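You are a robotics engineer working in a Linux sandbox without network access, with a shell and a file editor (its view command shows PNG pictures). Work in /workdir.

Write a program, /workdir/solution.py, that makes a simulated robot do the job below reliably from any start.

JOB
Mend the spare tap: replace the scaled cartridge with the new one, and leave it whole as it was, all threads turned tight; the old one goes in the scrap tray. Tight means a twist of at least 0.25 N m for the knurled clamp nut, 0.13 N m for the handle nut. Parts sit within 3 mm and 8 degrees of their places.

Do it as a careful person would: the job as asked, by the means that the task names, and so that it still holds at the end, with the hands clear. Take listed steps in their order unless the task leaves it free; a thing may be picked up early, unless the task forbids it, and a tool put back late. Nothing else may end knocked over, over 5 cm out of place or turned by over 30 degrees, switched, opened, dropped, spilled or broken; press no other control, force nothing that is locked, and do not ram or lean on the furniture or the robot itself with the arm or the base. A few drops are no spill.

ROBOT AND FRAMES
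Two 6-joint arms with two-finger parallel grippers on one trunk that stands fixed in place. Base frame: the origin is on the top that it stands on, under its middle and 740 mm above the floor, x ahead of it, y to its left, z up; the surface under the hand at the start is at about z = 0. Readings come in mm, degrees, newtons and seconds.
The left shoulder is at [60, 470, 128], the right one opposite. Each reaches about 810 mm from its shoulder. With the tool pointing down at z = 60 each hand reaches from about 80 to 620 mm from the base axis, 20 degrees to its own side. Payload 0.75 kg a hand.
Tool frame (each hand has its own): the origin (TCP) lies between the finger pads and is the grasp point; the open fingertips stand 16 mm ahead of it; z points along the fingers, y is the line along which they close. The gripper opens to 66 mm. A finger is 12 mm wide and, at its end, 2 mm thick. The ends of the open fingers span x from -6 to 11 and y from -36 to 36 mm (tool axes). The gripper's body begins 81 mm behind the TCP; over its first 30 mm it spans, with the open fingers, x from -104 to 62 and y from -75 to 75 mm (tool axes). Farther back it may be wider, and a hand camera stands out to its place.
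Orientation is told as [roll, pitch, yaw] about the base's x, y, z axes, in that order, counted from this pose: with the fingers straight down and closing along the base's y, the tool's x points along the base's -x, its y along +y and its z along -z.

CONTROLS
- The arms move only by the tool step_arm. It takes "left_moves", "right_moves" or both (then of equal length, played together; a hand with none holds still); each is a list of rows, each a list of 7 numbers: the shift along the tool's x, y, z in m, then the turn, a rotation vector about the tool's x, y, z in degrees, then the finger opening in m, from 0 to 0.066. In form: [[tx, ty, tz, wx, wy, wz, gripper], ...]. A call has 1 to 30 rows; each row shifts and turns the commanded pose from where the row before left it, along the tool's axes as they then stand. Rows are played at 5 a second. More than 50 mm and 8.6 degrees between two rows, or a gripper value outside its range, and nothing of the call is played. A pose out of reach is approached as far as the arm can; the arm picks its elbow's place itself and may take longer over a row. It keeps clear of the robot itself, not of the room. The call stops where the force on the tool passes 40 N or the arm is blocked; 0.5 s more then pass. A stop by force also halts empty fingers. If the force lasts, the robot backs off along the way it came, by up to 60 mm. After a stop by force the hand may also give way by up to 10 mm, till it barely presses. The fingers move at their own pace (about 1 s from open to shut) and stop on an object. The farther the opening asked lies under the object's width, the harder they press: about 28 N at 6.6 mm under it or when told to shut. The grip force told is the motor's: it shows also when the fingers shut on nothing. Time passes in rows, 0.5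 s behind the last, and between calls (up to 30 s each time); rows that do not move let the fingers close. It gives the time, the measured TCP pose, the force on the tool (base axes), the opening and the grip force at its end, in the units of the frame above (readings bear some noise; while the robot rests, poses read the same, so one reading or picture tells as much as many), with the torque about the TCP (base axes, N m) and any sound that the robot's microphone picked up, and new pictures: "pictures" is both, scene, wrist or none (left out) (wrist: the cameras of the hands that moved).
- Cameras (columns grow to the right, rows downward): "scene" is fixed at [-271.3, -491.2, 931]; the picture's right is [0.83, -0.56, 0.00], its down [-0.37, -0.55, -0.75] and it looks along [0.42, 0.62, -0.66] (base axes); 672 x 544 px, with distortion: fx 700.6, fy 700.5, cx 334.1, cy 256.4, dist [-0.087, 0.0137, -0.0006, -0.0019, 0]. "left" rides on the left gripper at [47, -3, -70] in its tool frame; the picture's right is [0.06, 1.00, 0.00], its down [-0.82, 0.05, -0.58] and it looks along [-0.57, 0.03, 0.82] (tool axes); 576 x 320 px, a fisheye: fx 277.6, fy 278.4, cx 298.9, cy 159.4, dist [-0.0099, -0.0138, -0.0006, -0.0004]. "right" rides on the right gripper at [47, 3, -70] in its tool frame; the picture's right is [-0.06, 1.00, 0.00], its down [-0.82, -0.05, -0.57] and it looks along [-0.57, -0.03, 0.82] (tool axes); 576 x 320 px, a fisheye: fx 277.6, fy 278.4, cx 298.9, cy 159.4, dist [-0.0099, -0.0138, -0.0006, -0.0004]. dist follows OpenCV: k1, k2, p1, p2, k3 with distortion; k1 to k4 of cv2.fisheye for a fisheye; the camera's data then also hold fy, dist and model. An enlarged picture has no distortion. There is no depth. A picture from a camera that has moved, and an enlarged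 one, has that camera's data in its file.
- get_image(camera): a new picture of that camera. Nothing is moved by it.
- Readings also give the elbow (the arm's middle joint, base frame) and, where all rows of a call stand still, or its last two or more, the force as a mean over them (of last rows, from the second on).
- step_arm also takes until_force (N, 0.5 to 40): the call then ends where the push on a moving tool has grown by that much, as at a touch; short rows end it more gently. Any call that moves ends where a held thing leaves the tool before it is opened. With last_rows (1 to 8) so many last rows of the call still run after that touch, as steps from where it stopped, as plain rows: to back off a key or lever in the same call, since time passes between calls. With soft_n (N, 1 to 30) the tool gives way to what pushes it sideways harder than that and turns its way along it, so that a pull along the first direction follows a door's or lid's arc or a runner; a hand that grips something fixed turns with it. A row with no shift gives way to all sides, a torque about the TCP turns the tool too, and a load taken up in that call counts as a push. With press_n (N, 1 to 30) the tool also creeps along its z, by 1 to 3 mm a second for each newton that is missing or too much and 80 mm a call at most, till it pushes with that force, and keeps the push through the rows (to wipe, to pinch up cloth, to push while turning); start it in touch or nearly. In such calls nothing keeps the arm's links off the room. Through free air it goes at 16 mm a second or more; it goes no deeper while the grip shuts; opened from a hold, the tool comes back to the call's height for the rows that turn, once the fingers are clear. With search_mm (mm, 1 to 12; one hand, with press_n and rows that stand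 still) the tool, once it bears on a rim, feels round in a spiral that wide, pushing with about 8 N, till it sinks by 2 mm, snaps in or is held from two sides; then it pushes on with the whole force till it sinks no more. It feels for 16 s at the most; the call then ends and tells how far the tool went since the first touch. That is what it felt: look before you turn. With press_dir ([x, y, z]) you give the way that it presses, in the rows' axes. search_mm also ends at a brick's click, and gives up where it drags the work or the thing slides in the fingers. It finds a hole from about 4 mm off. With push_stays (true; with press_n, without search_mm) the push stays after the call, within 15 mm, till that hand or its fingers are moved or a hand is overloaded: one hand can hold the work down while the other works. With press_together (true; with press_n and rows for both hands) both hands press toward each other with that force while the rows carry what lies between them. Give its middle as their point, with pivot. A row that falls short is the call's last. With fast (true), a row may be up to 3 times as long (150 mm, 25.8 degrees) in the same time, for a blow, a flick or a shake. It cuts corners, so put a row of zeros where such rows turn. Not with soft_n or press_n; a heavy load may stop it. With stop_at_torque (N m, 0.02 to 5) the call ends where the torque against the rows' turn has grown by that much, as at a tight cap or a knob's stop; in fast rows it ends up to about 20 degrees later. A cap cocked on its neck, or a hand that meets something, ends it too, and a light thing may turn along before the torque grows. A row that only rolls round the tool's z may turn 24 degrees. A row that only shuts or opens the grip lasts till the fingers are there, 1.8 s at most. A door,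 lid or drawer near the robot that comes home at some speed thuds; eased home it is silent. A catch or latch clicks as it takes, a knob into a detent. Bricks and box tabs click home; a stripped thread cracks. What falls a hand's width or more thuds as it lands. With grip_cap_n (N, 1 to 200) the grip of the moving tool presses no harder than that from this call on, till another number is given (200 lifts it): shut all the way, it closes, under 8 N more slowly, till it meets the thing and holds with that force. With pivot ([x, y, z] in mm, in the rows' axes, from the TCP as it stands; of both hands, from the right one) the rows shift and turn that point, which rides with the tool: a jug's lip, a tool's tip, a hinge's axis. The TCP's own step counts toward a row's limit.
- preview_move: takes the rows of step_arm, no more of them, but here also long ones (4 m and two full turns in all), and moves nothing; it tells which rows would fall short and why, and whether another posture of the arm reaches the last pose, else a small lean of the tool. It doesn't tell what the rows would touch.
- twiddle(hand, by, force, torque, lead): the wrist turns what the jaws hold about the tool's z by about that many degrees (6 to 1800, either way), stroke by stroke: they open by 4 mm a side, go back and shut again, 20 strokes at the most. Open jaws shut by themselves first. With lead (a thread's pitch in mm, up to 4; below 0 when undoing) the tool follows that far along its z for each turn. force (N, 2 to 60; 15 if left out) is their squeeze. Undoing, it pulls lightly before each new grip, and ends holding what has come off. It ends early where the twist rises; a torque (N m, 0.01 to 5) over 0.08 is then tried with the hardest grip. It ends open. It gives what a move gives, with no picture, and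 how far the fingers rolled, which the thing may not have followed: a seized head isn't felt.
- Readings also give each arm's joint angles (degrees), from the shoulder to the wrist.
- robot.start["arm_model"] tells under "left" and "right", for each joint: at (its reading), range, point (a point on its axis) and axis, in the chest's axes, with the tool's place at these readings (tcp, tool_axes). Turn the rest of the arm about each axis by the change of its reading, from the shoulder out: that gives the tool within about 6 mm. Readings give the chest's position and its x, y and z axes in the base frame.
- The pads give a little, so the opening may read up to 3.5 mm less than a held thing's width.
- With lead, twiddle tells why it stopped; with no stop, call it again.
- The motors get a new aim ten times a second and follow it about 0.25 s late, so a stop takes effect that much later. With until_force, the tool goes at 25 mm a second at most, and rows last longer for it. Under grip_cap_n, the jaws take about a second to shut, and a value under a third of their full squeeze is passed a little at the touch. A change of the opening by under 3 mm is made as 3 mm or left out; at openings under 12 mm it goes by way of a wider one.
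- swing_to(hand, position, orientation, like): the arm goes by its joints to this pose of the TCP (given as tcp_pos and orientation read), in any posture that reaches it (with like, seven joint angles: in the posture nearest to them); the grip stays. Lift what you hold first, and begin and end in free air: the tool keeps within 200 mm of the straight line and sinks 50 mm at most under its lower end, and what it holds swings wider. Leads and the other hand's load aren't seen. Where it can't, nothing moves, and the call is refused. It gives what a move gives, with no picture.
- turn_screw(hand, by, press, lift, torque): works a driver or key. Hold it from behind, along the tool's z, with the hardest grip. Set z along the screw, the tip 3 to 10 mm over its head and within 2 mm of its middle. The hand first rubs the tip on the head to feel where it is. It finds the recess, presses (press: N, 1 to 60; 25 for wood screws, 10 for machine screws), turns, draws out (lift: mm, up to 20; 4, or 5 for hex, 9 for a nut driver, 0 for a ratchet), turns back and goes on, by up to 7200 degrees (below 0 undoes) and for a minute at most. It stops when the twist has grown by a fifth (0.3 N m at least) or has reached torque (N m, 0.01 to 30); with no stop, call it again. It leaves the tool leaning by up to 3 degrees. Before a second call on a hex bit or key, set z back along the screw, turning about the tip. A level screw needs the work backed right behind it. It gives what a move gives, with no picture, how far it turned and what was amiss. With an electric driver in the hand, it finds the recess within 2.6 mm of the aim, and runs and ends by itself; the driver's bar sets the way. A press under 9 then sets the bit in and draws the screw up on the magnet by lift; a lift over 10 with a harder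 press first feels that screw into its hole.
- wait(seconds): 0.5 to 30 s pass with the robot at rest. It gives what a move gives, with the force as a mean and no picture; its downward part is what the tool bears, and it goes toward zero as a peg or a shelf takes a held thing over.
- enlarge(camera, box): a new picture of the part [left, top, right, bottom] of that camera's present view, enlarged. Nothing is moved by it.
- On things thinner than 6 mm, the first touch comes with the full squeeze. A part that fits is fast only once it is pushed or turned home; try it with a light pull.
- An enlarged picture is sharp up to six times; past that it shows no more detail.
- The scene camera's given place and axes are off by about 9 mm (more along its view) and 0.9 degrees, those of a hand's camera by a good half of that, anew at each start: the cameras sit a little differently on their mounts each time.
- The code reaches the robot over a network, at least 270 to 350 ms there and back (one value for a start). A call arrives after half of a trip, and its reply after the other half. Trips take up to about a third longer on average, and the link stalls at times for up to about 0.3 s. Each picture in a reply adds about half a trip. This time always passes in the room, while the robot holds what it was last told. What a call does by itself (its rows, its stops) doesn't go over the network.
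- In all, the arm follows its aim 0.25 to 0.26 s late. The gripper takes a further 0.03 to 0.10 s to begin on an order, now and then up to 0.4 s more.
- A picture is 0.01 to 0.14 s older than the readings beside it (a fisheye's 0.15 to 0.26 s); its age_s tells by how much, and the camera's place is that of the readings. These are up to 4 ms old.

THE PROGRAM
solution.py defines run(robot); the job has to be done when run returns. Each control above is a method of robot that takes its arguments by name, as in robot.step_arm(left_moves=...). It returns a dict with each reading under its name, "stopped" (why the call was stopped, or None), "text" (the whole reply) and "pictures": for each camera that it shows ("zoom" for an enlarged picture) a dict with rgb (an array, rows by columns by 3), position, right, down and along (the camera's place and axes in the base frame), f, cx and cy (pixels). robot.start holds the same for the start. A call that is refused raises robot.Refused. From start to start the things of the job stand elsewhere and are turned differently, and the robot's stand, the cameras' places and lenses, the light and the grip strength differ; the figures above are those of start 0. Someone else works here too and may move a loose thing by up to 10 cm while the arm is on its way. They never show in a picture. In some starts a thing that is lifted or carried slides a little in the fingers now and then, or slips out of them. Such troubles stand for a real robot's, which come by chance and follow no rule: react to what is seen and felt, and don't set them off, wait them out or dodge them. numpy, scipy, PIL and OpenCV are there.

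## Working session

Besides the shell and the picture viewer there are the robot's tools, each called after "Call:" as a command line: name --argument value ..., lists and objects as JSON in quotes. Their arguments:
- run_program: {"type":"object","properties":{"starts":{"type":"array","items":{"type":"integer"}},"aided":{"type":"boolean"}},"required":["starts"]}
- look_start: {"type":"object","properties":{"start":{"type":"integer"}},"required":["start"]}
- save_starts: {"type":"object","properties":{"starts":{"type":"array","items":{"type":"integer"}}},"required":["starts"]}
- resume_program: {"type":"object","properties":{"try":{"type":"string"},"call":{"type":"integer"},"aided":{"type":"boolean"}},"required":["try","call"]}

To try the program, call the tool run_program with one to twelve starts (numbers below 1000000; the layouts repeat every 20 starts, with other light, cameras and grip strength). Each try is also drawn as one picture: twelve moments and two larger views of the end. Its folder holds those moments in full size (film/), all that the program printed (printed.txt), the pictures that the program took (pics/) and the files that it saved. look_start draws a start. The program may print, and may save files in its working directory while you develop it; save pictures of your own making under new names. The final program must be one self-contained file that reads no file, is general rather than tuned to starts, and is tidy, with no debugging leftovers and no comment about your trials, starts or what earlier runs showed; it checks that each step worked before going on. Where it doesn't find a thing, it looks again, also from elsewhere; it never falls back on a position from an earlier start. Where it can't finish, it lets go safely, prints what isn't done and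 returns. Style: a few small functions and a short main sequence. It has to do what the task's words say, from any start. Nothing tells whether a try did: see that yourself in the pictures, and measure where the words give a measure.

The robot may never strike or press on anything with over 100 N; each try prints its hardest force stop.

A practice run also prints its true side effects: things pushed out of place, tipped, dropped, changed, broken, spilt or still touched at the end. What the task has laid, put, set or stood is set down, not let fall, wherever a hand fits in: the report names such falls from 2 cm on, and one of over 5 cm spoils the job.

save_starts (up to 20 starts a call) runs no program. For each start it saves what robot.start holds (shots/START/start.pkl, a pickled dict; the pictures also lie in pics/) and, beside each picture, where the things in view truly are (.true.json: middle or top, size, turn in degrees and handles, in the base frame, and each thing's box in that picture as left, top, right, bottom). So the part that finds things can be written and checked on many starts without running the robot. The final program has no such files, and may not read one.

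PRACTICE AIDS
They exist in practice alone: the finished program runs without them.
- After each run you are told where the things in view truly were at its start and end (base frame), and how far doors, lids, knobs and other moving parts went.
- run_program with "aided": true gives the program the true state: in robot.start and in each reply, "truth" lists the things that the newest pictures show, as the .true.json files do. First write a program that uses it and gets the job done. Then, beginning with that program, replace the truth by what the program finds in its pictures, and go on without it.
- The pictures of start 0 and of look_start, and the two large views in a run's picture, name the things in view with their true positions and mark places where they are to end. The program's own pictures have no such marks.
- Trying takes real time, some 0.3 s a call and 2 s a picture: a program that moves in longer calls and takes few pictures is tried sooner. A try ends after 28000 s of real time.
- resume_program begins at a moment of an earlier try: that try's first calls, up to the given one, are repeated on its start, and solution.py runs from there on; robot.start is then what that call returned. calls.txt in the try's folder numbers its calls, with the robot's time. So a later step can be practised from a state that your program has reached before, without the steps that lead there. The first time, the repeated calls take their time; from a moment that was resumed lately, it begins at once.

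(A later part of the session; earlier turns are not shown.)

```bash
cd /workdir && ls dev && wc -l dev/c*.py && cat dev/mk.sh dev/ev.sh dev/dr.sh && cat dev/dbg.py
```

```text
base.py
c1_geometry.py
c2_arm.py
c3_edges.py
c4_slab.py
c5_parts.py
c6_tap.py
c6a_room.py
c7_hand.py
c8_table.py
c9_job.py
dbg.py
dr.sh
e1.py
e10.py
e11.py
e12.py
e2.py
e3.py
e4.py
e5.py
e6.py
e7.py
e8.py
e9.py
ev.sh
fits.py
geo.py
mk.sh
off.py
old
out.sh
sfm.py
show.py
tr.py
v032
v035
v036
  123 dev/c1_geometry.py
  222 dev/c2_arm.py
  160 dev/c3_edges.py
  121 dev/c4_slab.py
  121 dev/c5_parts.py
   98 dev/c6_tap.py
   91 dev/c6a_room.py
  211 dev/c7_hand.py
  273 dev/c8_table.py
   95 dev/c9_job.py
 1515 total
#!/bin/sh
cd /workdir; cat $(ls dev/c[0-9]*_*.py | LC_ALL=C sort) dev/dbg.py dev/tr.py dev/$1.py > solution.py
#!/bin/sh
cd /workdir; for d in runs/${1}_*/; do echo "== $d $(wc -l < ${d}calls.txt) calls $(grep -cE '^(DONE|Done)' ${d}out.txt) done"; grep -E "^Mishap|^  # |^FAILED|^Not done|^[A-Za-z]*Error" ${d}out.txt | grep -vE "heard: (pop|snap)'\]" | sed 's/; the commanded pose is now the measured one//; s/hardest press[^,]*,[^,]*,//' | cut -c1-${2:-150} | head -${3:-8}; done
#!/bin/sh
cd /workdir; for d in runs/${1}*/; do echo "== $d"; grep -E "^DROP|^TRUTH|^MINE|^Mishap|^RESULT|recognise|Error|^  # " ${d}out.txt | grep -vE "heard: (pop|snap|thud)'\]|forced drop|TRUTH found" | sed -E 's/ t [0-9]+$//; s/.*recognise .*, (0\.[0-9]+)\) n ([0-9]+)/~\1@\2/; s/  +/ /g; s/; the commanded pose is now the measured one//; s/\. /  /g' | cut -c1-${2:-110} | awk '/^~/{printf "%s ",$0; r=1; next} {if(r)print ""; r=0; print}' | uniq; done
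import pickle, sys, traceback, time, functools
np.set_printoptions(precision=2, suppress=True, linewidth=170)
KEEP={}; SHOTS=[]; G={}
class Spy:
    def __init__(s,robot): s.r=robot; s.start=robot.start; s.Refused=robot.Refused; s.n=0; s.log=[]; s.t=0
    def __getattr__(s,name):
        f=getattr(s.r,name)
        def g(**k):
            r=f(**k); s.n+=1; s.t=r.get('t',s.t)
            s.log.append((name,k,{a:b for a,b in r.items() if a not in('pictures','text')}))
            if r.get('truth'): G.setdefault('truth',{}).update({t['name']:t for t in r['truth']})
            extra=[l for l in r['text'].split('\n') if l and not l.startswith(('t:','left_','right_','chest','pictures')) and 'joints allow' not in l and 'of its own' not in l and l!='taken' and 'so far' not in l]
            if extra: print('  #',s.n,name,extra)
            return r
        return g
def state(a,tag,ref=None):
    p=a.pose if ref is None else inv(ref)@a.pose
    print(tag,'n',a.robot.n,'p',p[:3,3],'tilt',numbers(frame(rz=-heading(p))@p@DOWN)[3:5],'yaw %.1f'%heading(p),'F',a.force,'M',a.moment,'w',a.width,'dz %.2f'%(a.pose[2,3]-a.planned[2,3]))
def tell(a,*names):
    for t in a.robot.get_image(camera='scene').get('truth',[]):
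        if any(n in t['name'] for n in names): print('   truth',{k:v for k,v in t.items() if k not in('box','size')})
def short(v):
    if isinstance(v,np.ndarray) and v.shape==(4,4): return str(numbers(v))
    if isinstance(v,tuple): return '('+', '.join(short(x) for x in v)+')'
    if isinstance(v,(float,np.floating)): return '%.2f'%v
    if isinstance(v,Shape): return getattr(v,'name','tap')
    if isinstance(v,(View,Arm,Tap,Slab,list,dict)) or callable(v) or type(v).__name__=='Job': return '.'
    return str(v)
def trace(owner,name,args=True):
    f=owner[name] if isinstance(owner,dict) else getattr(owner,name)
    def g(*a,**k):
        G['d']=G.get('d',0)+1
        try: r=f(*a,**k)
        except Exception as e: print(' '*G['d']+name,'RAISES',repr(e),'n',G['spy'].n); raise
        finally: G['d']-=1
        print(' '*G['d']+name,*( [short(x) for x in a if short(x)!='.'] if args else []),'->',short(r),'n',G['spy'].n,'t %.0f'%G['spy'].t); sys.stdout.flush()
        return r
    if isinstance(owner,dict): owner[name]=g
    else: setattr(owner,name,g)
_fit=Shape.fit
def fit(self,views,guess,about,spans,spread):
    pose,share=_fit(self,views,guess,about,spans,spread)
    v=views[0]; im=v.rgb.copy()
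    for p in v.project(apply(pose,self.whole(apply(inv(pose),v.pose[:3,3])))[:,0]):
        if abs(p).max()<5000: cv2.circle(im,tuple(int(round(c)) for c in p),1,(0,255,0),-1)
    k=len(SHOTS); cv2.putText(im,'%d %s %.2f n%d'%(k,getattr(self,'name','tap'),share,G['spy'].n),(5,25),0,0.8,(255,255,0),2)
    cv2.imwrite('fit%03d.jpg'%k,im[...,::-1])
    SHOTS.append((getattr(self,'name','tap'),[('View',{**x.lens,'rgb':cv2.imencode('.png',x.rgb)[1]},x.pose,x.joints) for x in views],guess,about,spans,spread,pose,share))
    print(' '*G.get('d',0)+' fit',k,getattr(self,'name','tap'),'off',numbers(inv(about)@pose@inv(guess)@about),'share %.2f'%share)
    return pose,share
Shape.fit=fit
def plain(v):
    if isinstance(v,View): return ('View',v.lens,v.pose,v.joints)
    if isinstance(v,list): return [plain(x) for x in v]
    return v
def dev_run(robot,main):
    sys.stdout=open('out.txt','w'); G['truth']={}; spy=G['spy']=Spy(robot)
    try: main(spy)
    except Exception: traceback.print_exc(file=sys.stdout)
    finally:
        print('cpu',time.process_time())
        pickle.dump((robot.start,spy.log,{k:plain(v) for k,v in KEEP.items()}),open('log.pkl','wb')); pickle.dump(SHOTS,open('fits.pkl','wb')); sys.stdout.close(); sys.stdout=sys.__stdout__
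def parts(): return {k:v for k,v in globals().items() if isinstance(v,Part)}
def keep_state(a,tap,tag):
    pickle.dump(dict(arm={k:v for k,v in a.__dict__.items() if k not in('robot','reply')},slab=tap.slab.__dict__,tap=(tap.drift,tap.on_slab,plain(tap.survey),tap.tray,tap.strays),
        parts={k:{x:y for x,y in v.__dict__.items() if x in('pose','held')} for k,v in parts().items()}),open(f'state_{tag}.pkl','wb'))
    print('STATE',tag,'call',G.get('base',0)+a.robot.n)
def restore(robot,run,tag,base=0):
    S=pickle.load(open(f'/workdir/runs/{run}/state_{tag}.pkl','rb')); G['base']=base
    a=Arm.__new__(Arm); a.__dict__.update(S['arm']); a.robot=robot; a.note(robot.wait(seconds=0.5))
    tap=Tap.__new__(Tap); tap.arm=a; tap.slab=Slab.__new__(Slab); tap.slab.__dict__.update(S['slab']); tap.drift,tap.on_slab,V,tap.tray,tap.strays=S['tap']; tap.survey=[View(*v[1:]) for v in V]
    for k,v in S['parts'].items(): globals()[k].__dict__.update(v)
    return a,tap
def side(a,name,p,r=48):
    L=pickle.load(open('/workdir/shots/0/start.pkl','rb'))['pictures']['scene']
    q=apply(inv(View(L).pose),np.array(p,float)+[-10,-5,0]); c=q[:2]/q[2]*L['f']+[L['cx'],L['cy']]
    KEEP.setdefault(name,[]).append(View(a.robot.enlarge(camera='scene',box=[int(c[0]-r),int(c[1]-r),int(c[0]+r),int(c[1]+r)])['pictures']['zoom']))
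```

```bash
cd /workdir && cat dev/c1_geometry.py dev/c2_arm.py
```

```text
import contextlib
import functools
import itertools

import cv2
import numpy as np
from numpy.linalg import inv, norm
from scipy.optimize import least_squares
from scipy.spatial.transform import Rotation


class Trouble(Exception):
    """A step did not work."""


# ---------------------------------------------------------------- geometry (mm, degrees)

DOWN = np.diag([-1.0, 1.0, -1.0, 1.0])


def frame(x=0.0, y=0.0, z=0.0, rx=0.0, ry=0.0, rz=0.0):
    """The 4 x 4 pose with this shift and this rotation vector."""
    pose = np.eye(4)
    pose[:3, :3] = cv2.Rodrigues(np.radians([rx, ry, rz]))[0]
    pose[:3, 3] = x, y, z
    return pose


def raised(pose, height):
    return frame(z=height) @ pose


def numbers(pose):
    """The shift and the rotation vector of a pose."""
    return np.r_[pose[:3, 3], Rotation.from_matrix(pose[:3, :3]).as_rotvec(degrees=True)]


def difference(pose, other):
    """The shift and the rotation vector that lead from the other pose to this one, in the base's axes."""
    return np.r_[pose[:3, 3] - other[:3, 3], numbers(pose @ inv(other))[3:]]


def from_axes(axes, origin):
    pose = np.eye(4)
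    pose[:3, :3] = Rotation.from_matrix(np.array(axes, float).T).as_matrix()
    pose[:3, 3] = origin
    return pose


def apply(pose, points):
    return np.asarray(points, float) @ pose[:3, :3].T + pose[:3, 3]


def bearing(vector):
    return np.degrees(np.arctan2(vector[1], vector[0]))


def direction(angle):
    return np.array([np.cos(np.radians(angle)), np.sin(np.radians(angle))])


def heading(pose):
    return wrap(bearing(pose[:2, 1]) - 90)


def lean(pose):
    return np.degrees(np.arccos(min(1.0, abs(pose[2, 2]))))


def wrap(angle, period=360.0):
    return (angle + period / 2) % period - period / 2


def hanging(x, y, z, yaw=0.0, pitch=0.0):
    """The tool pose with the fingers down, or pitched toward the bearing yaw, which the hand camera faces."""
    return frame(x, y, z, rz=yaw) @ DOWN @ frame(ry=-pitch)


class View:
    """A picture of the hand camera (a fisheye, or an enlargement without distortion) and the camera's pose."""

    def __init__(self, picture, pose=None, joints=None):
        self.rgb, self.lens, self.joints = picture.get("rgb"), picture, joints
        self.pose = from_axes([picture[k] for k in ("right", "down", "along")], picture["position"]) if pose is None else pose
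        self.focal = np.array([picture["f"], picture.get("fy", picture["f"])])
        self.centre = np.array([picture["cx"], picture["cy"]])

    def project(self, points, pose=None):
        local = apply(inv(self.pose if pose is None else pose), points)
        flat, depth = local[..., :2], local[..., 2:]
        if "dist" in self.lens:
            off = norm(flat, axis=-1, keepdims=True) + 1e-9
            angle = np.arctan2(off, depth)
            flat = flat / off * angle * np.polyval([*self.lens["dist"][::-1], 1], np.minimum(angle, 1.5) ** 2)
        else:
            flat = flat / np.maximum(depth, 1e-3)
        return flat * self.focal + self.centre

    def scale(self, place):
        """Pixels per mm at the origin of a pose."""
        return self.focal[0] / norm(place[:3, 3] - self.pose[:3, 3])

    def sights(self, pixels):
        """The directions of pixels in the camera's own axes."""
        flat = ((np.asarray(pixels, float) - self.centre) / self.focal).reshape(-1, 1, 2)
        if "dist" in self.lens:
            flat = cv2.fisheye.undistortPoints(flat, np.eye(3), np.array(self.lens["dist"], float))
        return np.c_[flat[:, 0], np.ones(len(flat))]

    def on_level(self, pixels, z):
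        return meet_level(self.pose, self.sights(pixels), z)

    def plan(self, corner, size, z, step):
        """The picture as a plan of the level z; rows run along y."""
        x, y = np.meshgrid(corner[0] + step * np.arange(size[0]), corner[1] + step * np.arange(size[1]))
        pixels = self.project(np.dstack([x, y, np.full(x.shape, float(z))])).astype(np.float32)
        return cv2.remap(self.rgb, pixels[..., 0], pixels[..., 1], cv2.INTER_CUBIC)


def meet_level(camera, sights, z):
    rays = sights @ camera[:3, :3].T
    return camera[:3, 3] + rays * ((z - camera[2, 3]) / rays[:, 2:])



# ---------------------------------------------------------------- the arm

JOINTS = [0, 1, 3, 4, 5, 6]
SAG = np.array([0, -0.7, -1.1, 0, 0.55, 0])              # aim minus angle, under the arm's own weight
FRICTION = np.array([0.12, 0.36, 0.3, 0.08, 0.1, 0.15])  # how far a joint trails its aim
ELBOW_Y = 508.0                                          # farther out, the elbow would meet the side wall
OPEN = 66.0
TIPS = 16.0


class Arm:
    """The left arm, steered by its true pose: the readings, corrected by joint offsets that are found on the spot."""

    def __init__(self, robot):
        self.robot = robot
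        model = robot.start["arm_model"]["left"]
        chest = from_axes(robot.start["chest axes"], robot.start["chest position"])
        self.home = np.array(model["at"])[JOINTS]
        self.limits = np.array(model["range"], float)[JOINTS]
        self.limits[2:5] = np.clip(self.limits[2:5], [[18], [-100], [8]], [[180], [100], [180]])
        self.points = apply(chest, np.array(model["point"])[JOINTS])
        self.axes = np.array(model["axis"])[JOINTS] @ chest[:3, :3].T
        self.axes /= norm(self.axes, axis=1, keepdims=True)
        self.tool = chest @ from_axes(model["tool_axes"], model["tcp"])
        self.shoulder = self.points[0, :2]
        self.offsets = np.zeros(6)
        self.opening = OPEN
        self.note(robot.start)
        self.aim = self.joints + SAG
        self.anchor()
        self.lens = {key: value for key, value in robot.start["pictures"]["left"].items() if key != "rgb"}
        self.mount = inv(self.pose) @ View(self.lens).pose

    def forward(self, joints):
        """The tool pose at these joint angles, its change per degree of each, and the elbow's place."""
        chain, points, axes = np.eye(4), [], []
        for point, axis, angle in zip(self.points, self.axes, joints - self.home):
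            points.append(apply(chain, point))
            axes.append(chain[:3, :3] @ axis)
            turn = frame(0, 0, 0, *axis * angle)
            turn[:3, 3] = point - turn[:3, :3] @ point
            chain = chain @ turn
        pose = chain @ self.tool
        return pose, np.c_[np.radians(np.cross(axes, pose[:3, 3] - points)), axes].T, points[2]

    def inverse(self, goal, joints):
        for _ in range(40):
            pose, slopes, _ = self.forward(joints)
            miss = difference(goal, pose)
            if norm(miss) < 0.005:
                return joints
            step = np.linalg.lstsq(slopes, miss, rcond=1e-4)[0]
            joints = joints + step / max(1.0, abs(step).max() / 25)
        raise Trouble("a pose is out of reach")

    def solve(self, goal, margin=0.0):
        """The joint readings at which the tool truly has this pose, so many degrees inside their limits."""
        waist = -self.outward(goal)
        joints = self.inverse(goal, np.array([waist, 0, 100, 0, 80, waist + heading(goal)])) - self.offsets
        joints[5] = wrap(joints[5])
        if (joints != joints.clip(*(self.limits + [margin, -margin]).T)).any() or self.forward(joints)[2][1] + 1.5 * margin > ELBOW_Y:
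            raise Trouble("a pose is out of reach")
        return joints

    def reaches(self, goal):
        try:
            self.solve(goal, margin=4.0)
        except Trouble:
            return False
        return True

    def outward(self, pose):
        """The bearing of a place from the shoulder."""
        return bearing(pose[:2, 3] - self.shoulder)

    def note(self, reply):
        read = frame(*reply["left_tcp_pos"])
        read[:3, :3] = Rotation.from_euler("xyz", reply["left_orientation"], degrees=True).as_matrix()
        self.joints = self.inverse(read @ DOWN, np.array(reply["left_joint angles"], float)[JOINTS])
        self.width = float(reply["left_grip_width"])
        self.force, self.moment = np.array(reply["left_contact_force"]), np.array(reply["left_moment"])
        self.reply = reply

    def pose_at(self, joints):
        return self.forward(joints + self.offsets)[0]

    @property
    def pose(self):
        return self.pose_at(self.joints)

    @property
    def planned(self):
        return self.pose_at(self.plan)

    def anchor(self):
        """Plans the next way from where the arm has truly got to."""
        self.plan = self.joints
        self.aim = self.joints + SAG + np.clip(self.aim - self.joints - SAG, -FRICTION, FRICTION)

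    def send(self, rows, rest):
        """Plays rows, and some more that stand still."""
        rows = rows + [[0, 0, 0, 0, 0, 0, self.opening / 1000]] * rest
        for first in range(0, len(rows), 30):
            self.note(self.robot.step_arm(left_moves=rows[first:first + 30]))
            if self.reply["stopped"]:
                self.aim = self.joints + SAG
                self.anchor()
                raise Trouble(f"the arm was stopped ({self.reply['stopped']})")

    def play(self, aims, rest=1):
        """Runs through these joint aims, a row for each."""
        rows = []
        for aim in aims:
            step = numbers(inv(self.forward(self.aim)[0]) @ self.forward(aim)[0])
            rows.append([*(step[:3] / 1000).tolist(), *step[3:].tolist(), self.opening / 1000])
            self.aim = aim
        self.send(rows, rest)

    def line(self, goal, pace):
        """Joint angles along the way to a pose, about pace mm apart; it bends round the shoulder, to keep the elbow in."""
        start, turn = self.planned, self.solve(goal) - self.plan
        ends = np.array([[norm(pose[:2, 3] - self.shoulder), self.outward(pose), pose[2, 3]] for pose in (start, goal)])
        swing = abs(turn[5] - turn[0]) + abs(turn[3]) + abs(turn[1] + turn[2] + turn[4])
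        count = int(max(norm(goal[:3, 3] - start[:3, 3]) / pace, swing / 6.5)) + 1
        way = []
        for share in np.arange(1, count + 1) / count:
            joints = self.plan + share * turn + self.offsets
            pose = self.forward(joints)[0]
            radius, angle, z = ends[0] + share * (ends[1] - ends[0])
            pose[:3, 3] = *self.shoulder + radius * direction(angle), z
            way.append(self.inverse(pose, joints) - self.offsets)
        return way

    def glide(self, goal, pace=30.0, rest=1):
        """Carries the plan on to a pose, with each joint's aim led by its friction."""
        lead, last, aims = self.aim - self.plan - SAG, self.plan, []
        for self.plan in self.line(goal, pace):
            moving = abs(self.plan - last) > 0.04
            lead = np.where(moving, FRICTION * np.sign(self.plan - last), lead)
            last = np.where(moving, self.plan, last)
            aims.append(self.plan + SAG + lead)
        self.play(aims, rest)

    def move(self, goal, pace=30.0, rest=1):
        """Goes to a pose through free air."""
        self.anchor()
        self.glide(goal, pace, rest)

    def travel(self, goal, height, pace=30.0):
        """Goes up to a height, across, and down to a pose."""
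        way = difference(goal, self.pose)
        if norm(way[:2]) > 15 or norm(way[3:]) > 20:
            if self.pose[2, 3] < height - 5:
                self.move(self.within_reach(frame(z=height - self.pose[2, 3]) @ self.pose), pace / 2)
            if goal[2, 3] < height - 5:
                self.move(self.within_reach(frame(z=height - goal[2, 3]) @ goal), pace)
        self.move(goal, pace, rest=2)

    def within_reach(self, pose):
        """The pose, shifted toward the shoulder or away from it as far as it takes."""
        for shift in sorted(range(-200, 130, 10), key=abs):
            shifted = frame(*shift * direction(self.outward(pose))) @ pose
            if self.reaches(shifted):
                return shifted
        raise Trouble("a pose is out of reach")

    def settle(self, goal, point, within=0.35, pace=12.0):
        """Goes to a pose, then shakes the sticking wrist loose till a point of the tool stands right over its goal."""
        self.move(goal, pace)
        for attempt in range(30):
            miss = difference(self.pose @ point, goal @ point)
            if abs(miss[2]) > 1.0 + attempt / 30 or norm(miss[:2]) > 2.5 or norm(miss[3:5]) > 0.7 or abs(miss[5]) > 0.8:
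                self.move(goal, pace)
            elif norm(miss[:2]) > within * (1 + attempt / 20):
                self.kick(-miss[:2], point, 0.6)
            else:
                break
        self.anchor()

    def kick(self, shift, point, share=1.0):
        """Shifts a point of the tool sideways by the two wrist joints, with a jerk that breaks their friction."""
        here = self.pose @ point
        slopes = np.array([difference(self.pose_at(self.joints + step) @ point, here)[:2] for step in np.eye(6)[3:5]]).T
        step = np.r_[0, 0, 0, np.linalg.solve(slopes, shift), 0]
        step[abs(step) < 0.06] = 0
        self.plan = self.plan + share * step
        self.play([self.aim + share * step + 0.4 * np.sign(step), self.aim + share * step], rest=0)

    def stir(self, radius):
        """Circles and twists the aim a little, so that a part which bears on a rim slips in."""
        centre, angles = self.forward(self.aim)[0], np.arange(45, 721, 45)
        self.play([self.inverse(frame(*radius * np.sin(np.radians(angle / 4)) * direction(angle)) @ centre
                                @ frame(rz=5 * np.sin(np.radians(angle / 2))), self.aim) for angle in angles])

    def roll(self, angle, rise=0.0):
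        """Turns the last joint alone, anticlockwise from above, while the tool follows a thread."""
        count = int(abs(angle) / 20) + 1
        row = [0, 0, -rise / count / 1000, 0, 0, -angle / count, self.opening / 1000]
        change = np.linalg.solve(self.forward(self.joints)[1], [0, 0, rise, 0, 0, 0]) + [0, 0, 0, 0, 0, angle]
        self.plan, self.aim = self.plan + change, self.aim + change
        self.send([row] * count, rest=4)

    def grip(self, opening):
        self.opening = float(np.clip(opening, 0, OPEN))
        self.send([], rest=2)

    def look(self):
        picture = self.robot.get_image(camera="left")["pictures"]["left"]
        return View(picture, self.pose @ self.mount, self.joints)

    def zoom(self, box):
        picture = self.robot.enlarge(camera="left", box=[int(round(edge)) for edge in box])["pictures"]["zoom"]
        return View(picture, self.pose @ self.mount, self.joints)

    def zoom_on(self, points, margin=14):
        """An enlarged picture of these points."""
        pixels = View(self.lens, self.pose @ self.mount).project(points.reshape(-1, 3))
        half = np.clip(np.ptp(pixels, axis=0).max() / 2 + margin, 48, 159)
        middle = np.clip((pixels.min(axis=0) + pixels.max(axis=0)) / 2, half, [576 - half, 320 - half])
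        return self.zoom([*middle - half, *middle + half])
```

```bash
cd /workdir && cat dev/c3_edges.py dev/c4_slab.py dev/c5_parts.py
```

```text
# ---------------------------------------------------------------- fitting outlines to pictures

def polyline(corners, spacing=0.7):
    """Short pieces (first point, second point) along a chain of corners."""
    pieces = []
    for a, b in zip(np.array(corners, float)[:-1], np.array(corners, float)[1:]):
        count = int(norm(b - a) / spacing) + 1
        points = a + (b - a) * (np.arange(count)[:, None] + 0.5) / count
        pieces.append(np.stack([points, points + (b - a) / norm(b - a) * 0.05], axis=1))
    return np.concatenate(pieces)


def circle(radius, z):
    angles = np.linspace(0, 2 * np.pi, int(5 * radius) + 10, endpoint=False)[:, None] + [0, 0.002]
    return np.dstack([radius * np.cos(angles), radius * np.sin(angles), np.full(angles.shape, float(z))])


def sample(image, pixels):
    pixels = pixels.astype(np.float32)
    return cv2.remap(image, pixels[..., 0], pixels[..., 1], cv2.INTER_LINEAR, borderMode=cv2.BORDER_REPLICATE)


def across(view, pieces):
    """Where pieces of an outline lie in a picture, their normals there, and which of them are in it."""
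    ends = view.project(pieces)
    pixels, along = ends[..., 0, :], ends[..., 1, :] - ends[..., 0, :]
    normals = along[..., ::-1] * [1, -1] / (norm(along, axis=-1, keepdims=True) + 1e-9)
    return pixels, normals, ((pixels > 3) & (pixels < np.array(view.rgb.shape[1::-1]) - 4)).all(axis=-1)


def tones(view):
    if not hasattr(view, "tones"):
        view.tones = cv2.GaussianBlur(np.log(view.rgb.astype(np.float32) + 12), (0, 0), 1.0)
    return view.tones


def warmth(view):
    return cv2.GaussianBlur(tones(view)[..., 0] - tones(view)[..., 2], (0, 0), 1.5)


def nearest_edges(view, pieces, reach):
    """For each piece, the strongest edge within reach pixels: its place, its normal and a weight from 0 to 1."""
    pixels, normals, inside = across(view, pieces)
    steps = np.arange(-reach - 1, reach + 1.1, 0.5)
    line = pixels[:, None] + steps[:, None] * normals[:, None]
    side = normals[:, None, ::-1] * [1, -1]
    profile = sum(sample(tones(view), line + shift * side) for shift in (-1.5, 0, 1.5)) / 3
    slope = norm(profile[:, 2:] - profile[:, :-2], axis=2)
    left, mid, right = slope[:, :-2], slope[:, 1:-1], slope[:, 2:]
    peak = (mid >= left) & (mid > right)
    best = (np.minimum(mid, 0.15) * peak * np.exp(-0.5 * (steps[2:-2] / (0.7 * reach)) ** 2)).argmax(axis=1)
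    left, mid, right, peak = (a[np.arange(len(best)), best] for a in (left, mid, right, peak))
    shift = steps[2:-2][best] + np.clip(0.25 * (right - left) / (2 * mid - left - right + 1e-9), -0.5, 0.5)
    return pixels + shift[:, None] * normals, normals, inside * peak * np.clip((mid - 0.012) / 0.05, 0, 1)


def fit_edges(views, outlines, about, guess, spread):
    """Moves each view's outline, given in the frame about, onto edges; gives the six numbers and the share on edges."""
    guess = found = np.array(guess, float)
    prior = np.diag(np.array(spread, float) ** -2)

    def misses(values):
        return np.concatenate([((view.project(apply(about @ frame(*values), outline[:, 0])) - pixels) * normals).sum(axis=1)
                               for view, outline, (pixels, normals, _) in zip(views, outlines, edges)])
    scale = views[0].scale(about)
    close = max(1.2, 0.25 * scale)
    for reach in np.geomspace(np.clip(1.6 * scale, 3, 14), 2 * close, 4).round():
        edges = [nearest_edges(view, apply(about @ frame(*found), outline), reach) for view, outline in zip(views, outlines)]
        weights = np.concatenate([edge[2] for edge in edges])
        for _ in range(4):
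            miss = misses(found)
            slopes = np.array([(misses(found + step) - miss) / 0.02 for step in 0.02 * np.eye(6)]).T
            trust = weights / (1 + (miss / (0.3 * reach)) ** 2) ** 2 / 8
            found = found - np.linalg.solve(slopes.T @ (trust[:, None] * slopes) + prior,
                                            slopes.T @ (trust * miss) + prior @ (found - guess))
    return found, np.mean(weights * (abs(misses(found)) < close))


def best_guesses(views, outlines, about, spans, count):
    """Tries a grid of six numbers within spans; gives the few, well apart, whose outlines run best along edges."""
    step = max(1.0, 2.2 / views[0].scale(about))
    steps = step * np.r_[1, 1, 1, [np.degrees(1 / norm(outlines[0], axis=2).max())] * 3]
    ranges = [np.arange(-(span // size), span // size + 1) * size for span, size in zip(spans, steps)]
    grid = np.stack(np.meshgrid(*ranges), axis=-1).reshape(-1, 6)
    scores = np.zeros(len(grid))
    for view, outline in zip(views, outlines):
        gx, gy = cv2.Sobel(tones(view), -1, 1, 0) / 8, cv2.Sobel(tones(view), -1, 0, 1) / 8
        xx, yy, xy = (gx * gx).sum(axis=2), (gy * gy).sum(axis=2), (gx * gy).sum(axis=2)
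        field = np.dstack([xx - yy, 2 * xy]) / (xx + yy + 0.015 ** 2)[..., None]
        field = cv2.GaussianBlur(field, (0, 0), 0.3 * step * view.scale(about))
        outline = outline[::len(outline) // 120 + 1]
        for chunk in np.array_split(np.arange(len(grid)), len(grid) // 2000 + 1):
            turns = Rotation.from_rotvec(grid[chunk, 3:], degrees=True).as_matrix()
            pieces = np.einsum("gij,pej->gpei", turns, outline) + grid[chunk, None, None, :3]
            pixels, normals, inside = across(view, apply(about, pieces))
            along = sample(field, pixels) * np.dstack([normals[..., 0] ** 2 - normals[..., 1] ** 2, 2 * normals.prod(axis=2)])
            scores[chunk] += (along.sum(axis=2) * inside).mean(axis=1)
    best = []
    while len(best) < count and scores.max() > -np.inf:
        best.append(grid[scores.argmax()])
        scores[(abs(grid - best[-1]) < 2.5 * steps).all(axis=1)] = -np.inf
    return best


def fit_outline(views, outline, guess, about, spans, spread, count=4):
    """The pose near guess at which outline(eye) fits the views best, and its share on edges.

    The search reaches as far as spans along and round the axes of the frame about; spread tells how free each is.
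    """
    outlines = [apply(inv(about) @ guess, outline(apply(inv(guess), view.pose[:3, 3]))) for view in views]
    starts = [np.zeros(6)] + (best_guesses(views, outlines, about, spans, count) if any(spans) else [])
    fits = [fit_edges(views, outlines, about, start, spread) for start in starts]
    found, share = max(fits, key=lambda fit: fit[1] + 0.03 * (fit is fits[0]))
    return about @ frame(*found) @ inv(about) @ guess, share


class Shape:
    """A turned shape: barrels (radius, foot, top), further rims (radius, z), and the lines of a key that points to +y."""

    def __init__(self, barrels, rims, key=()):
        self.barrels, self.rims, self.key = barrels, rims, key
        self.radius, self.height = barrels[0][0], max(z for _, z in rims)

    def seen(self, pieces, eye):
        """The pieces that no barrel hides from the point eye."""
        points, rays = pieces[:, 0].T, (eye - pieces[:, 0]).T + 1e-9
        nearest = -(points[:2] * rays[:2]).sum(axis=0) / (rays[:2] ** 2).sum(axis=0)
        hidden = np.zeros(len(pieces), bool)
        for radius, foot, top in self.barrels:
            enters, leaves = np.sort(([[foot + 0.2], [top - 0.2]] - points[2]) / rays[2], axis=0).clip(0, 1)
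            hidden |= (enters < leaves) & (norm(points[:2] + nearest.clip(enters, leaves) * rays[:2], axis=0) < radius - 0.15)
        return pieces[~hidden]

    def round(self, eye):
        """The round part of the outline, as seen from the point eye."""
        pieces = [circle(*rim) for rim in self.rims]
        for radius, foot, top in self.barrels:
            pieces += [circle(radius, foot), circle(radius, top)]
            if norm(eye[:2]) > 1.5 * radius:
                for side in (-1, 1):
                    x, y = radius * direction(bearing(eye) + side * np.degrees(np.arccos(radius / norm(eye[:2]))))
                    pieces.append(polyline([(x, y, foot), (x, y, top)], 1.3))
        return self.seen(np.concatenate(pieces), eye)

    def keyed(self, _):
        return np.concatenate([polyline(chain) for chain in self.key])

    def whole(self, eye):
        return np.concatenate([self.round(eye), self.seen(self.keyed(eye), eye)]) if self.key else self.round(eye)

    def fit(self, views, guess, about, spans, spread):
        """Fits the body first, then turns the key into place; gives the pose and the share on edges."""
        body = self.round if spans[5] > 20 else self.whole
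        pose, share = fit_outline(views, body, guess, about, [*spans[:5], 0], [*spread[:5], 0.01])
        if self.key and spans[5]:
            axis = pose @ frame(z=self.barrels[0][2])
            pose, _ = fit_outline(views, self.keyed, pose, axis, [0] * 5 + [spans[5]], [0.01] * 5 + [10])
            pose, share = fit_outline(views, self.whole, pose, pose @ inv(guess) @ about, [0] * 6, spread)
        return pose, share

# ---------------------------------------------------------------- the granite slab as a calibration target

SLAB_TOP = 33.0
PLAN_STEP, PLAN_SIZE, PATCH = 0.5, 600, 14


class Slab:
    """The speckles of the tap's slab: they calibrate the arm and tell where the hand camera is."""

    def __init__(self, middle):
        self.corner = np.array(middle[:2]) - PLAN_STEP * PLAN_SIZE / 2
        self.height = SLAB_TOP
        self.patches = {}

    def grain(self, view):
        """A plan of the slab's level with even contrast, and where it shows speckles."""
        plan = view.plan(self.corner, (PLAN_SIZE, PLAN_SIZE), self.height, PLAN_STEP)
        grey = np.log(cv2.cvtColor(plan, cv2.COLOR_RGB2GRAY).astype(np.float32) + 15)
        detail = cv2.GaussianBlur(grey, (0, 0), 1) - cv2.GaussianBlur(grey, (0, 0), 5)
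        busy = cv2.blur((abs(detail) > 0.035).astype(np.float32), (2 * PATCH + 1,) * 2)
        whole = cv2.erode(plan.max(axis=2), np.ones((2 * PATCH + 9,) * 2)) > 0
        return detail / np.sqrt(cv2.GaussianBlur(detail ** 2, (0, 0), 8) + 1e-3), (busy > 0.55) & whole

    def middle(self, view):
        """The middle of the largest speckled patch in a view, or None."""
        count, _, stats, centres = cv2.connectedComponentsWithStats(self.grain(view)[1].astype(np.uint8))
        if count > 1 and stats[1:, 4].max() * PLAN_STEP ** 2 > 3000:
            return self.points(centres[1 + stats[1:, 4].argmax()])[0, :2]

    def cut(self, view, spacing):
        grain, speckled = self.grain(view)
        spots = range(60, PLAN_SIZE - 60, spacing)
        return {(x, y): grain[y - PATCH:y + PATCH + 1, x - PATCH:x + PATCH + 1] for x in spots for y in spots if speckled[y, x]}

    def points(self, cells):
        cells = np.array(cells, float).reshape(-1, 2)
        return np.c_[self.corner + PLAN_STEP * cells, np.full(len(cells), self.height)]

    @staticmethod
    def match(patches, grain, reach):
        """The cells of the patches that are found in a plan, where they are found, and how well."""
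        cells, places, scores = [], [], []
        for (x, y), patch in patches.items():
            half = PATCH + reach
            score = cv2.matchTemplate(grain[y - half:y + half + 1, x - half:x + half + 1], patch, cv2.TM_CCOEFF_NORMED)
            row, column = np.unravel_index(score.argmax(), score.shape)
            if score[row, column] > 0.72 and 0 < min(row, column) and max(row, column) < 2 * reach:
                peaks = score[row, column - 1:column + 2], score[row - 1:row + 2, column]
                fine = [(c - a) / (4 * b - 2 * a - 2 * c + 1e-9) for a, b, c in peaks]
                cells.append((x, y))
                places.append((x + column - reach + fine[0], y + row - reach + fine[1]))
                scores.append(score[row, column])
        return cells, places, scores

    def pairs(self, views, reach, spacing):
        grains = [self.grain(view)[0] for view in views]
        for i, view in enumerate(views):
            patches = self.cut(view, spacing)
            for k in range(i + 1, len(views)):
                cells, places, _ = self.match(patches, grains[k], reach)
                if len(cells) >= 8:
                    yield (i, view.sights(view.project(self.points(cells))),
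                           k, views[k].sights(views[k].project(self.points(places))))

    def calibrate(self, arm, views):
        """Finds the joint offsets and the camera mount with which all views show the speckles in the same places."""
        mount, spread = arm.mount, np.r_[0.3, 0.3, 6, 6, 6, 3, 3, 0.7, 0.7, 5, np.tile([0.25] * 3 + [0.06] * 3, len(views))]
        found = np.zeros(len(spread))

        def cameras(values):
            arm.offsets = np.r_[0, values[:5]]
            arm.mount = frame(*values[5:7], 0, *values[7:9]) @ mount
            self.height = SLAB_TOP + values[9]
            return [arm.pose_at(view.joints) @ arm.mount @ frame(*play) for view, play in zip(views, values[10:].reshape(-1, 6))]

        def misses(values):
            poses = cameras(values)
            return np.concatenate([(meet_level(poses[i], a, self.height) - meet_level(poses[k], b, self.height))[:, :2]
                                   for i, a, k, b in pairs])
        for reach, spacing, scales in ((44, 28, (10, 3, 1, 0.5)), (8, 14, (0.5, 0.2, 0.1))):
            pairs = list(self.pairs(views, reach, spacing))
            if len(pairs) < len(views):
                raise Trouble("too few views show the tap's slab")
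            for scale in scales:
                miss = misses(found)
                trust = np.repeat(1 / (1 + (norm(miss, axis=1) / scale) ** 2) ** 2, 2) / max(scale, 0.2) ** 2
                slopes = np.array([(misses(found + step) - miss).ravel() / 0.01 for step in 0.01 * np.eye(len(found))]).T
                found = found - np.linalg.solve(slopes.T @ (trust[:, None] * slopes) + np.diag(spread ** -2.0),
                                                slopes.T @ (trust * miss.ravel()) + found / spread ** 2)
            for view, pose in zip(views, cameras(found)):
                view.pose = pose
        if np.median(norm(misses(found), axis=1)) > 0.25:
            raise Trouble("the arm could not be calibrated")
        self.keep(views)

    def keep(self, views):
        """Keeps, for each cell, the patch that the other views confirm best."""
        grains, best = [self.grain(view)[0] for view in views], {}
        for i, view in enumerate(views):
            patches, support = self.cut(view, 12), {}
            for grain in grains[:i] + grains[i + 1:]:
                for cell, _, score in zip(*self.match(patches, grain, 2)):
                    support[cell] = support.get(cell, 0) + (score - 0.7) ** 2
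            for cell, score in support.items():
                if score > best.get(cell, 0.03):
                    best[cell], self.patches[cell] = score, patches[cell]

    def locate(self, picture, guess):
        """The pose of a picture's camera as the speckles tell it, or None."""
        view = View(picture, guess)
        for reach in (24, 4):
            cells, places, _ = self.match(self.patches, self.grain(view)[0], reach)
            if len(cells) < 25:
                return None
            points, pixels, guess = self.points(cells), view.project(self.points(places)), view.pose
            fit = least_squares(lambda step: (view.project(points, guess @ frame(*step)) - pixels).ravel(),
                                np.zeros(6), loss="soft_l1", f_scale=0.1)
            view.pose = guess @ frame(*fit.x)
        return view.pose if np.median(abs(fit.fun)) < 0.3 else None



# ---------------------------------------------------------------- the parts of the tap

ALL_ROUND = range(0, 360, 15)
PITCHES = (0, 15, -15, 25, -25, 35, -35, 50, -40, 70, -70, 90, -90, 115, -110, 140, -130, 160, -155, 180)


def bar(half_width, near, far, z):
    return [(-half_width, near, z), (-half_width, far, z), (half_width, far, z), (half_width, near, z)]


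def square(half_width, near, far, z):
    return bar(half_width, near, far, z) + [(-half_width, near, z)]


class Part(Shape):
    """A part, with its origin under its foot.

    seat and mouth: how high the foot is on the tap when home, and when it first meets its guide.
    tips and yaw: how far above the foot, and from which side, the fingertips take it to fit it.
    spot: where its middle waits, and its yaw there, in the tap's frame.
    thread: its pitch, its length and the twist that makes it tight.
    tilts: the turns about x and y with which it can rest on the table, upright first.
    brinks: such turns from which it tips, when let go, into a rest that is nearer to upright.
    juts: blocks round what stands out beyond the barrel that is grasped.
    pose is where it was last known to be, and held its pose in the tool's frame while it is in the fingers.
    """

    askew = 0.17    # how far the line between the fingers may be off the level when it is taken or set down

    def __init__(self, name, shape, seat, mouth, tips, spot, yaw=90, thread=None, tilts=((0, 0), (0, 90), (0, 180)), brinks=(), juts=()):
        super().__init__(*shape)
        self.name, self.seat, self.mouth, self.tips, self.spot, self.thread = name, seat, mouth, tips, spot, thread
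        self.width = self.girth = 2 * max(radius for radius, foot, top in self.barrels if foot < tips < top)
        self.loose = thread[1] if thread else 0
        self.grasp = hanging(0, 0, tips + TIPS, yaw)
        self.juts, self.blocks = list(juts), [((0, 0, 0), (0, 0, top + 2), radius) for radius, _, top in self.barrels] + list(juts)
        self.points = np.concatenate([self.round(np.array([0, 0, 900])), circle(self.radius, 0), *map(polyline, self.key)])[:, 0]
        self.middle = frame(*(self.points.min(axis=0) + self.points.max(axis=0)) / 2)
        self.over = self.middle @ frame(ry=180) @ inv(self.middle)
        self.rests, self.brinks = ([self.lying(*tilt) for tilt in group] for group in (tilts, brinks))
        self.pose = self.held = None

    def lying(self, rx, ry):
        """The pose, so turned, in which the part touches the table with its middle over the origin."""
        pose = frame(rx=rx) @ frame(ry=ry) @ inv(self.middle)
        return raised(pose, -apply(pose, self.points)[:, 2].min())

    def span(self, grasp):
        """How wide the part is between the fingers: they take its barrel or its two faces."""
        return self.height if abs(grasp[2, 1]) > 0.5 else self.girth

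    def leaning(self, yaw, pitch):
        """A grasp with the fingers leaning from the part's axis toward the bearing yaw."""
        return hanging(0, 0, self.tips + 3, yaw, pitch) @ frame(x=-3 * abs(np.sin(np.radians(pitch))), z=3 - TIPS)

    def turned(self, pose, grasp, turns):
        """The pairs (pose, grasp) in which a grasp is turned about the part's axis; a round part has no yaw of its own."""
        return [(pose, frame(rz=turn) @ grasp) if self.key else (pose @ frame(rz=turn), grasp) for turn in turns]

    def ways(self, pose):
        """All pairs (pose, grasp) by which the part might be taken."""
        return [way for pitch in PITCHES for way in self.turned(pose, self.leaning(0, pitch), ALL_ROUND)]

    def allows(self, tool):
        """Tells whether a tool pose points down enough to take the part or set it down."""
        return bool(tool[2, 2] < -0.55 and abs(tool[2, 1]) < self.askew)

    def betters(self, pose, grasp):
        """The rests and brinks, nearer to upright than this pose, in which the part can be set down from this grasp."""
        return [rest for rest in self.rests + self.brinks
                if (rest is self.rests[0] or rest[2, 2] > pose[2, 2] + 0.3) and self.allows(rest @ grasp)]


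class Handle(Part):
    """The handle. Its lever is in the way of the fingers when it lies on its side: it is then taken by its hub's two faces."""

    askew = 0.85

    def ways(self, pose):
        return super().ways(pose) + [(pose, frame(z=self.height / 2, ry=side) @ hanging(0, 0, 0, yaw, pitch) @ frame(z=-5 - TIPS))
                                     for side in (90, -90) for yaw in (90, -90) for pitch in (0, 25, -25)]

    def keyed(self, eye):
        """The outline of the lever's face that is turned to the eye; from below, of the hub's socket too."""
        if abs(eye[0]) > abs(eye[2]):
            return polyline([(7 * np.sign(eye[0]), y, z) for y, z in ((18, 11.5), (84, 11.5), (84, 18.3), (18, 18.3))])
        return super().keyed(eye) if eye[2] > 0 else np.r_[polyline(bar(8, 18, 83.7, 10.3)), polyline(square(4.6, -4.6, 4.6, 0), 0.2)]

    def skin(self):
        """Evenly spread points of the surface, from the middle, and their normals."""
        pairs = [(rim + (0, 0, z), rim / 17) for rim in circle(17, 0)[::4, 0] for z in (4, 11, 18)]
        for side in (-1, 1):
            pairs += [((x, y, 11 + 11 * side), (0, 0, side)) for x, y in np.mgrid[-13.5:14:5.4, -13.5:14:5.4].T.reshape(-1, 2) if x * x + y * y < 256]
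            pairs += [((x, y, 15 + 4.5 * side), (0, 0, side)) for x in (-5, 0, 5) for y in range(21, 84, 6)]
            pairs += [((7.7 * side, y, z), (side, 0, 0)) for z in (13, 17) for y in range(21, 84, 6)]
        points, normals = np.array(pairs, float).transpose(1, 0, 2)
        return points - self.middle[:3, 3], normals


LUG = [bar(3.4, 15, 19, 31.1)] + [[(x, 19, 21), (x, 19, 31.1)] for x in (-3.4, 3.4)]
STEM = [square(4.2, -4.2, 4.2, 68.7)] + [[(x, y, 49.4), (x, y, 68.7)] for x in (-4.2, 4.2) for y in (-4.2, 4.2)]
CARTRIDGE = [(14.8, 1.2, 31.1), (10.4, 31.1, 47.4), (2.5, 68.7, 80.8)], [(9, 49.4), (1.4, 82)], LUG + STEM
HANDLE_NUT = Part("handle nut", ([(10.8, 0, 10.9), (10.55, 10.9, 15.9)], [(8.6, 18), (2.5, 0)]), 165.3, 174, 6.5, (12, 290, -90),
                  thread=(1.0, 3.2, 0.13))
HANDLE = Handle("handle", ([(17, 0, 21)], [(16, 22), (2.7, 22)], [bar(7.7, 19, 82, 19)]), 143.3, 160.7, 7, (-210, 35, -40),
                tilts=((-8, 0), (-6, 90), (-6, -90), (-2, 180)), juts=[((-7.7, 17, 9), (7.7, 84, 21), 0)],
                brinks=[(rx, side * ry) for rx, ry in ((-3, 36), (35, 98), (48, 98)) for side in (-1, 1)])
DOME = Part("dome cover", ([(27.25, 0, 47.7)], [(23.75, 51.2), (11.8, 51.2), (25, 0)]), 92, 128, 26, (48, 330, -90))
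RING = Part("stop ring", ([(16.9, 0, 10.3)], [(11.1, 10.3), (11.1, 0)]), 127.4, 141, 3.5, (-18, 246, -90), tilts=[(0, 0)])
CLAMP_NUT = Part("clamp nut", ([(23.7, 0, 20.3)], [(22.7, 21.3), (11, 21.3), (20.3, 0)]), 106.2, 124, 9, (-135, 15, -15),
                 thread=(1.5, 5.1, 0.25), brinks=[(0, 45), (0, -45)])
OLD, NEW = (Part(name, CARTRIDGE, 92, 117, 35.5, (-125, -50, 0), yaw=-90, tilts=((0, 0), (0, 90)),
                 juts=[((0, 0, 0), (0, 0, 31), 14.8)])
            for name in ("old cartridge", "new cartridge"))
COVERS = (HANDLE_NUT, HANDLE, DOME, RING, CLAMP_NUT)
PARTS = (*COVERS, OLD, NEW)
WHOLE_TAP = Shape([(27.25, 92, 139.7), (17, 143.3, 164.3), (10.8, 165.3, 181.2)], [(23.75, 143.2), (16, 165.3), (8.6, 183.3)],
                  [bar(7.7, 19, 82, 162.3)])
TAP_ON_SLAB = Shape(WHOLE_TAP.barrels, WHOLE_TAP.rims, WHOLE_TAP.key + [square(70, -80, 120, SLAB_TOP)])
```

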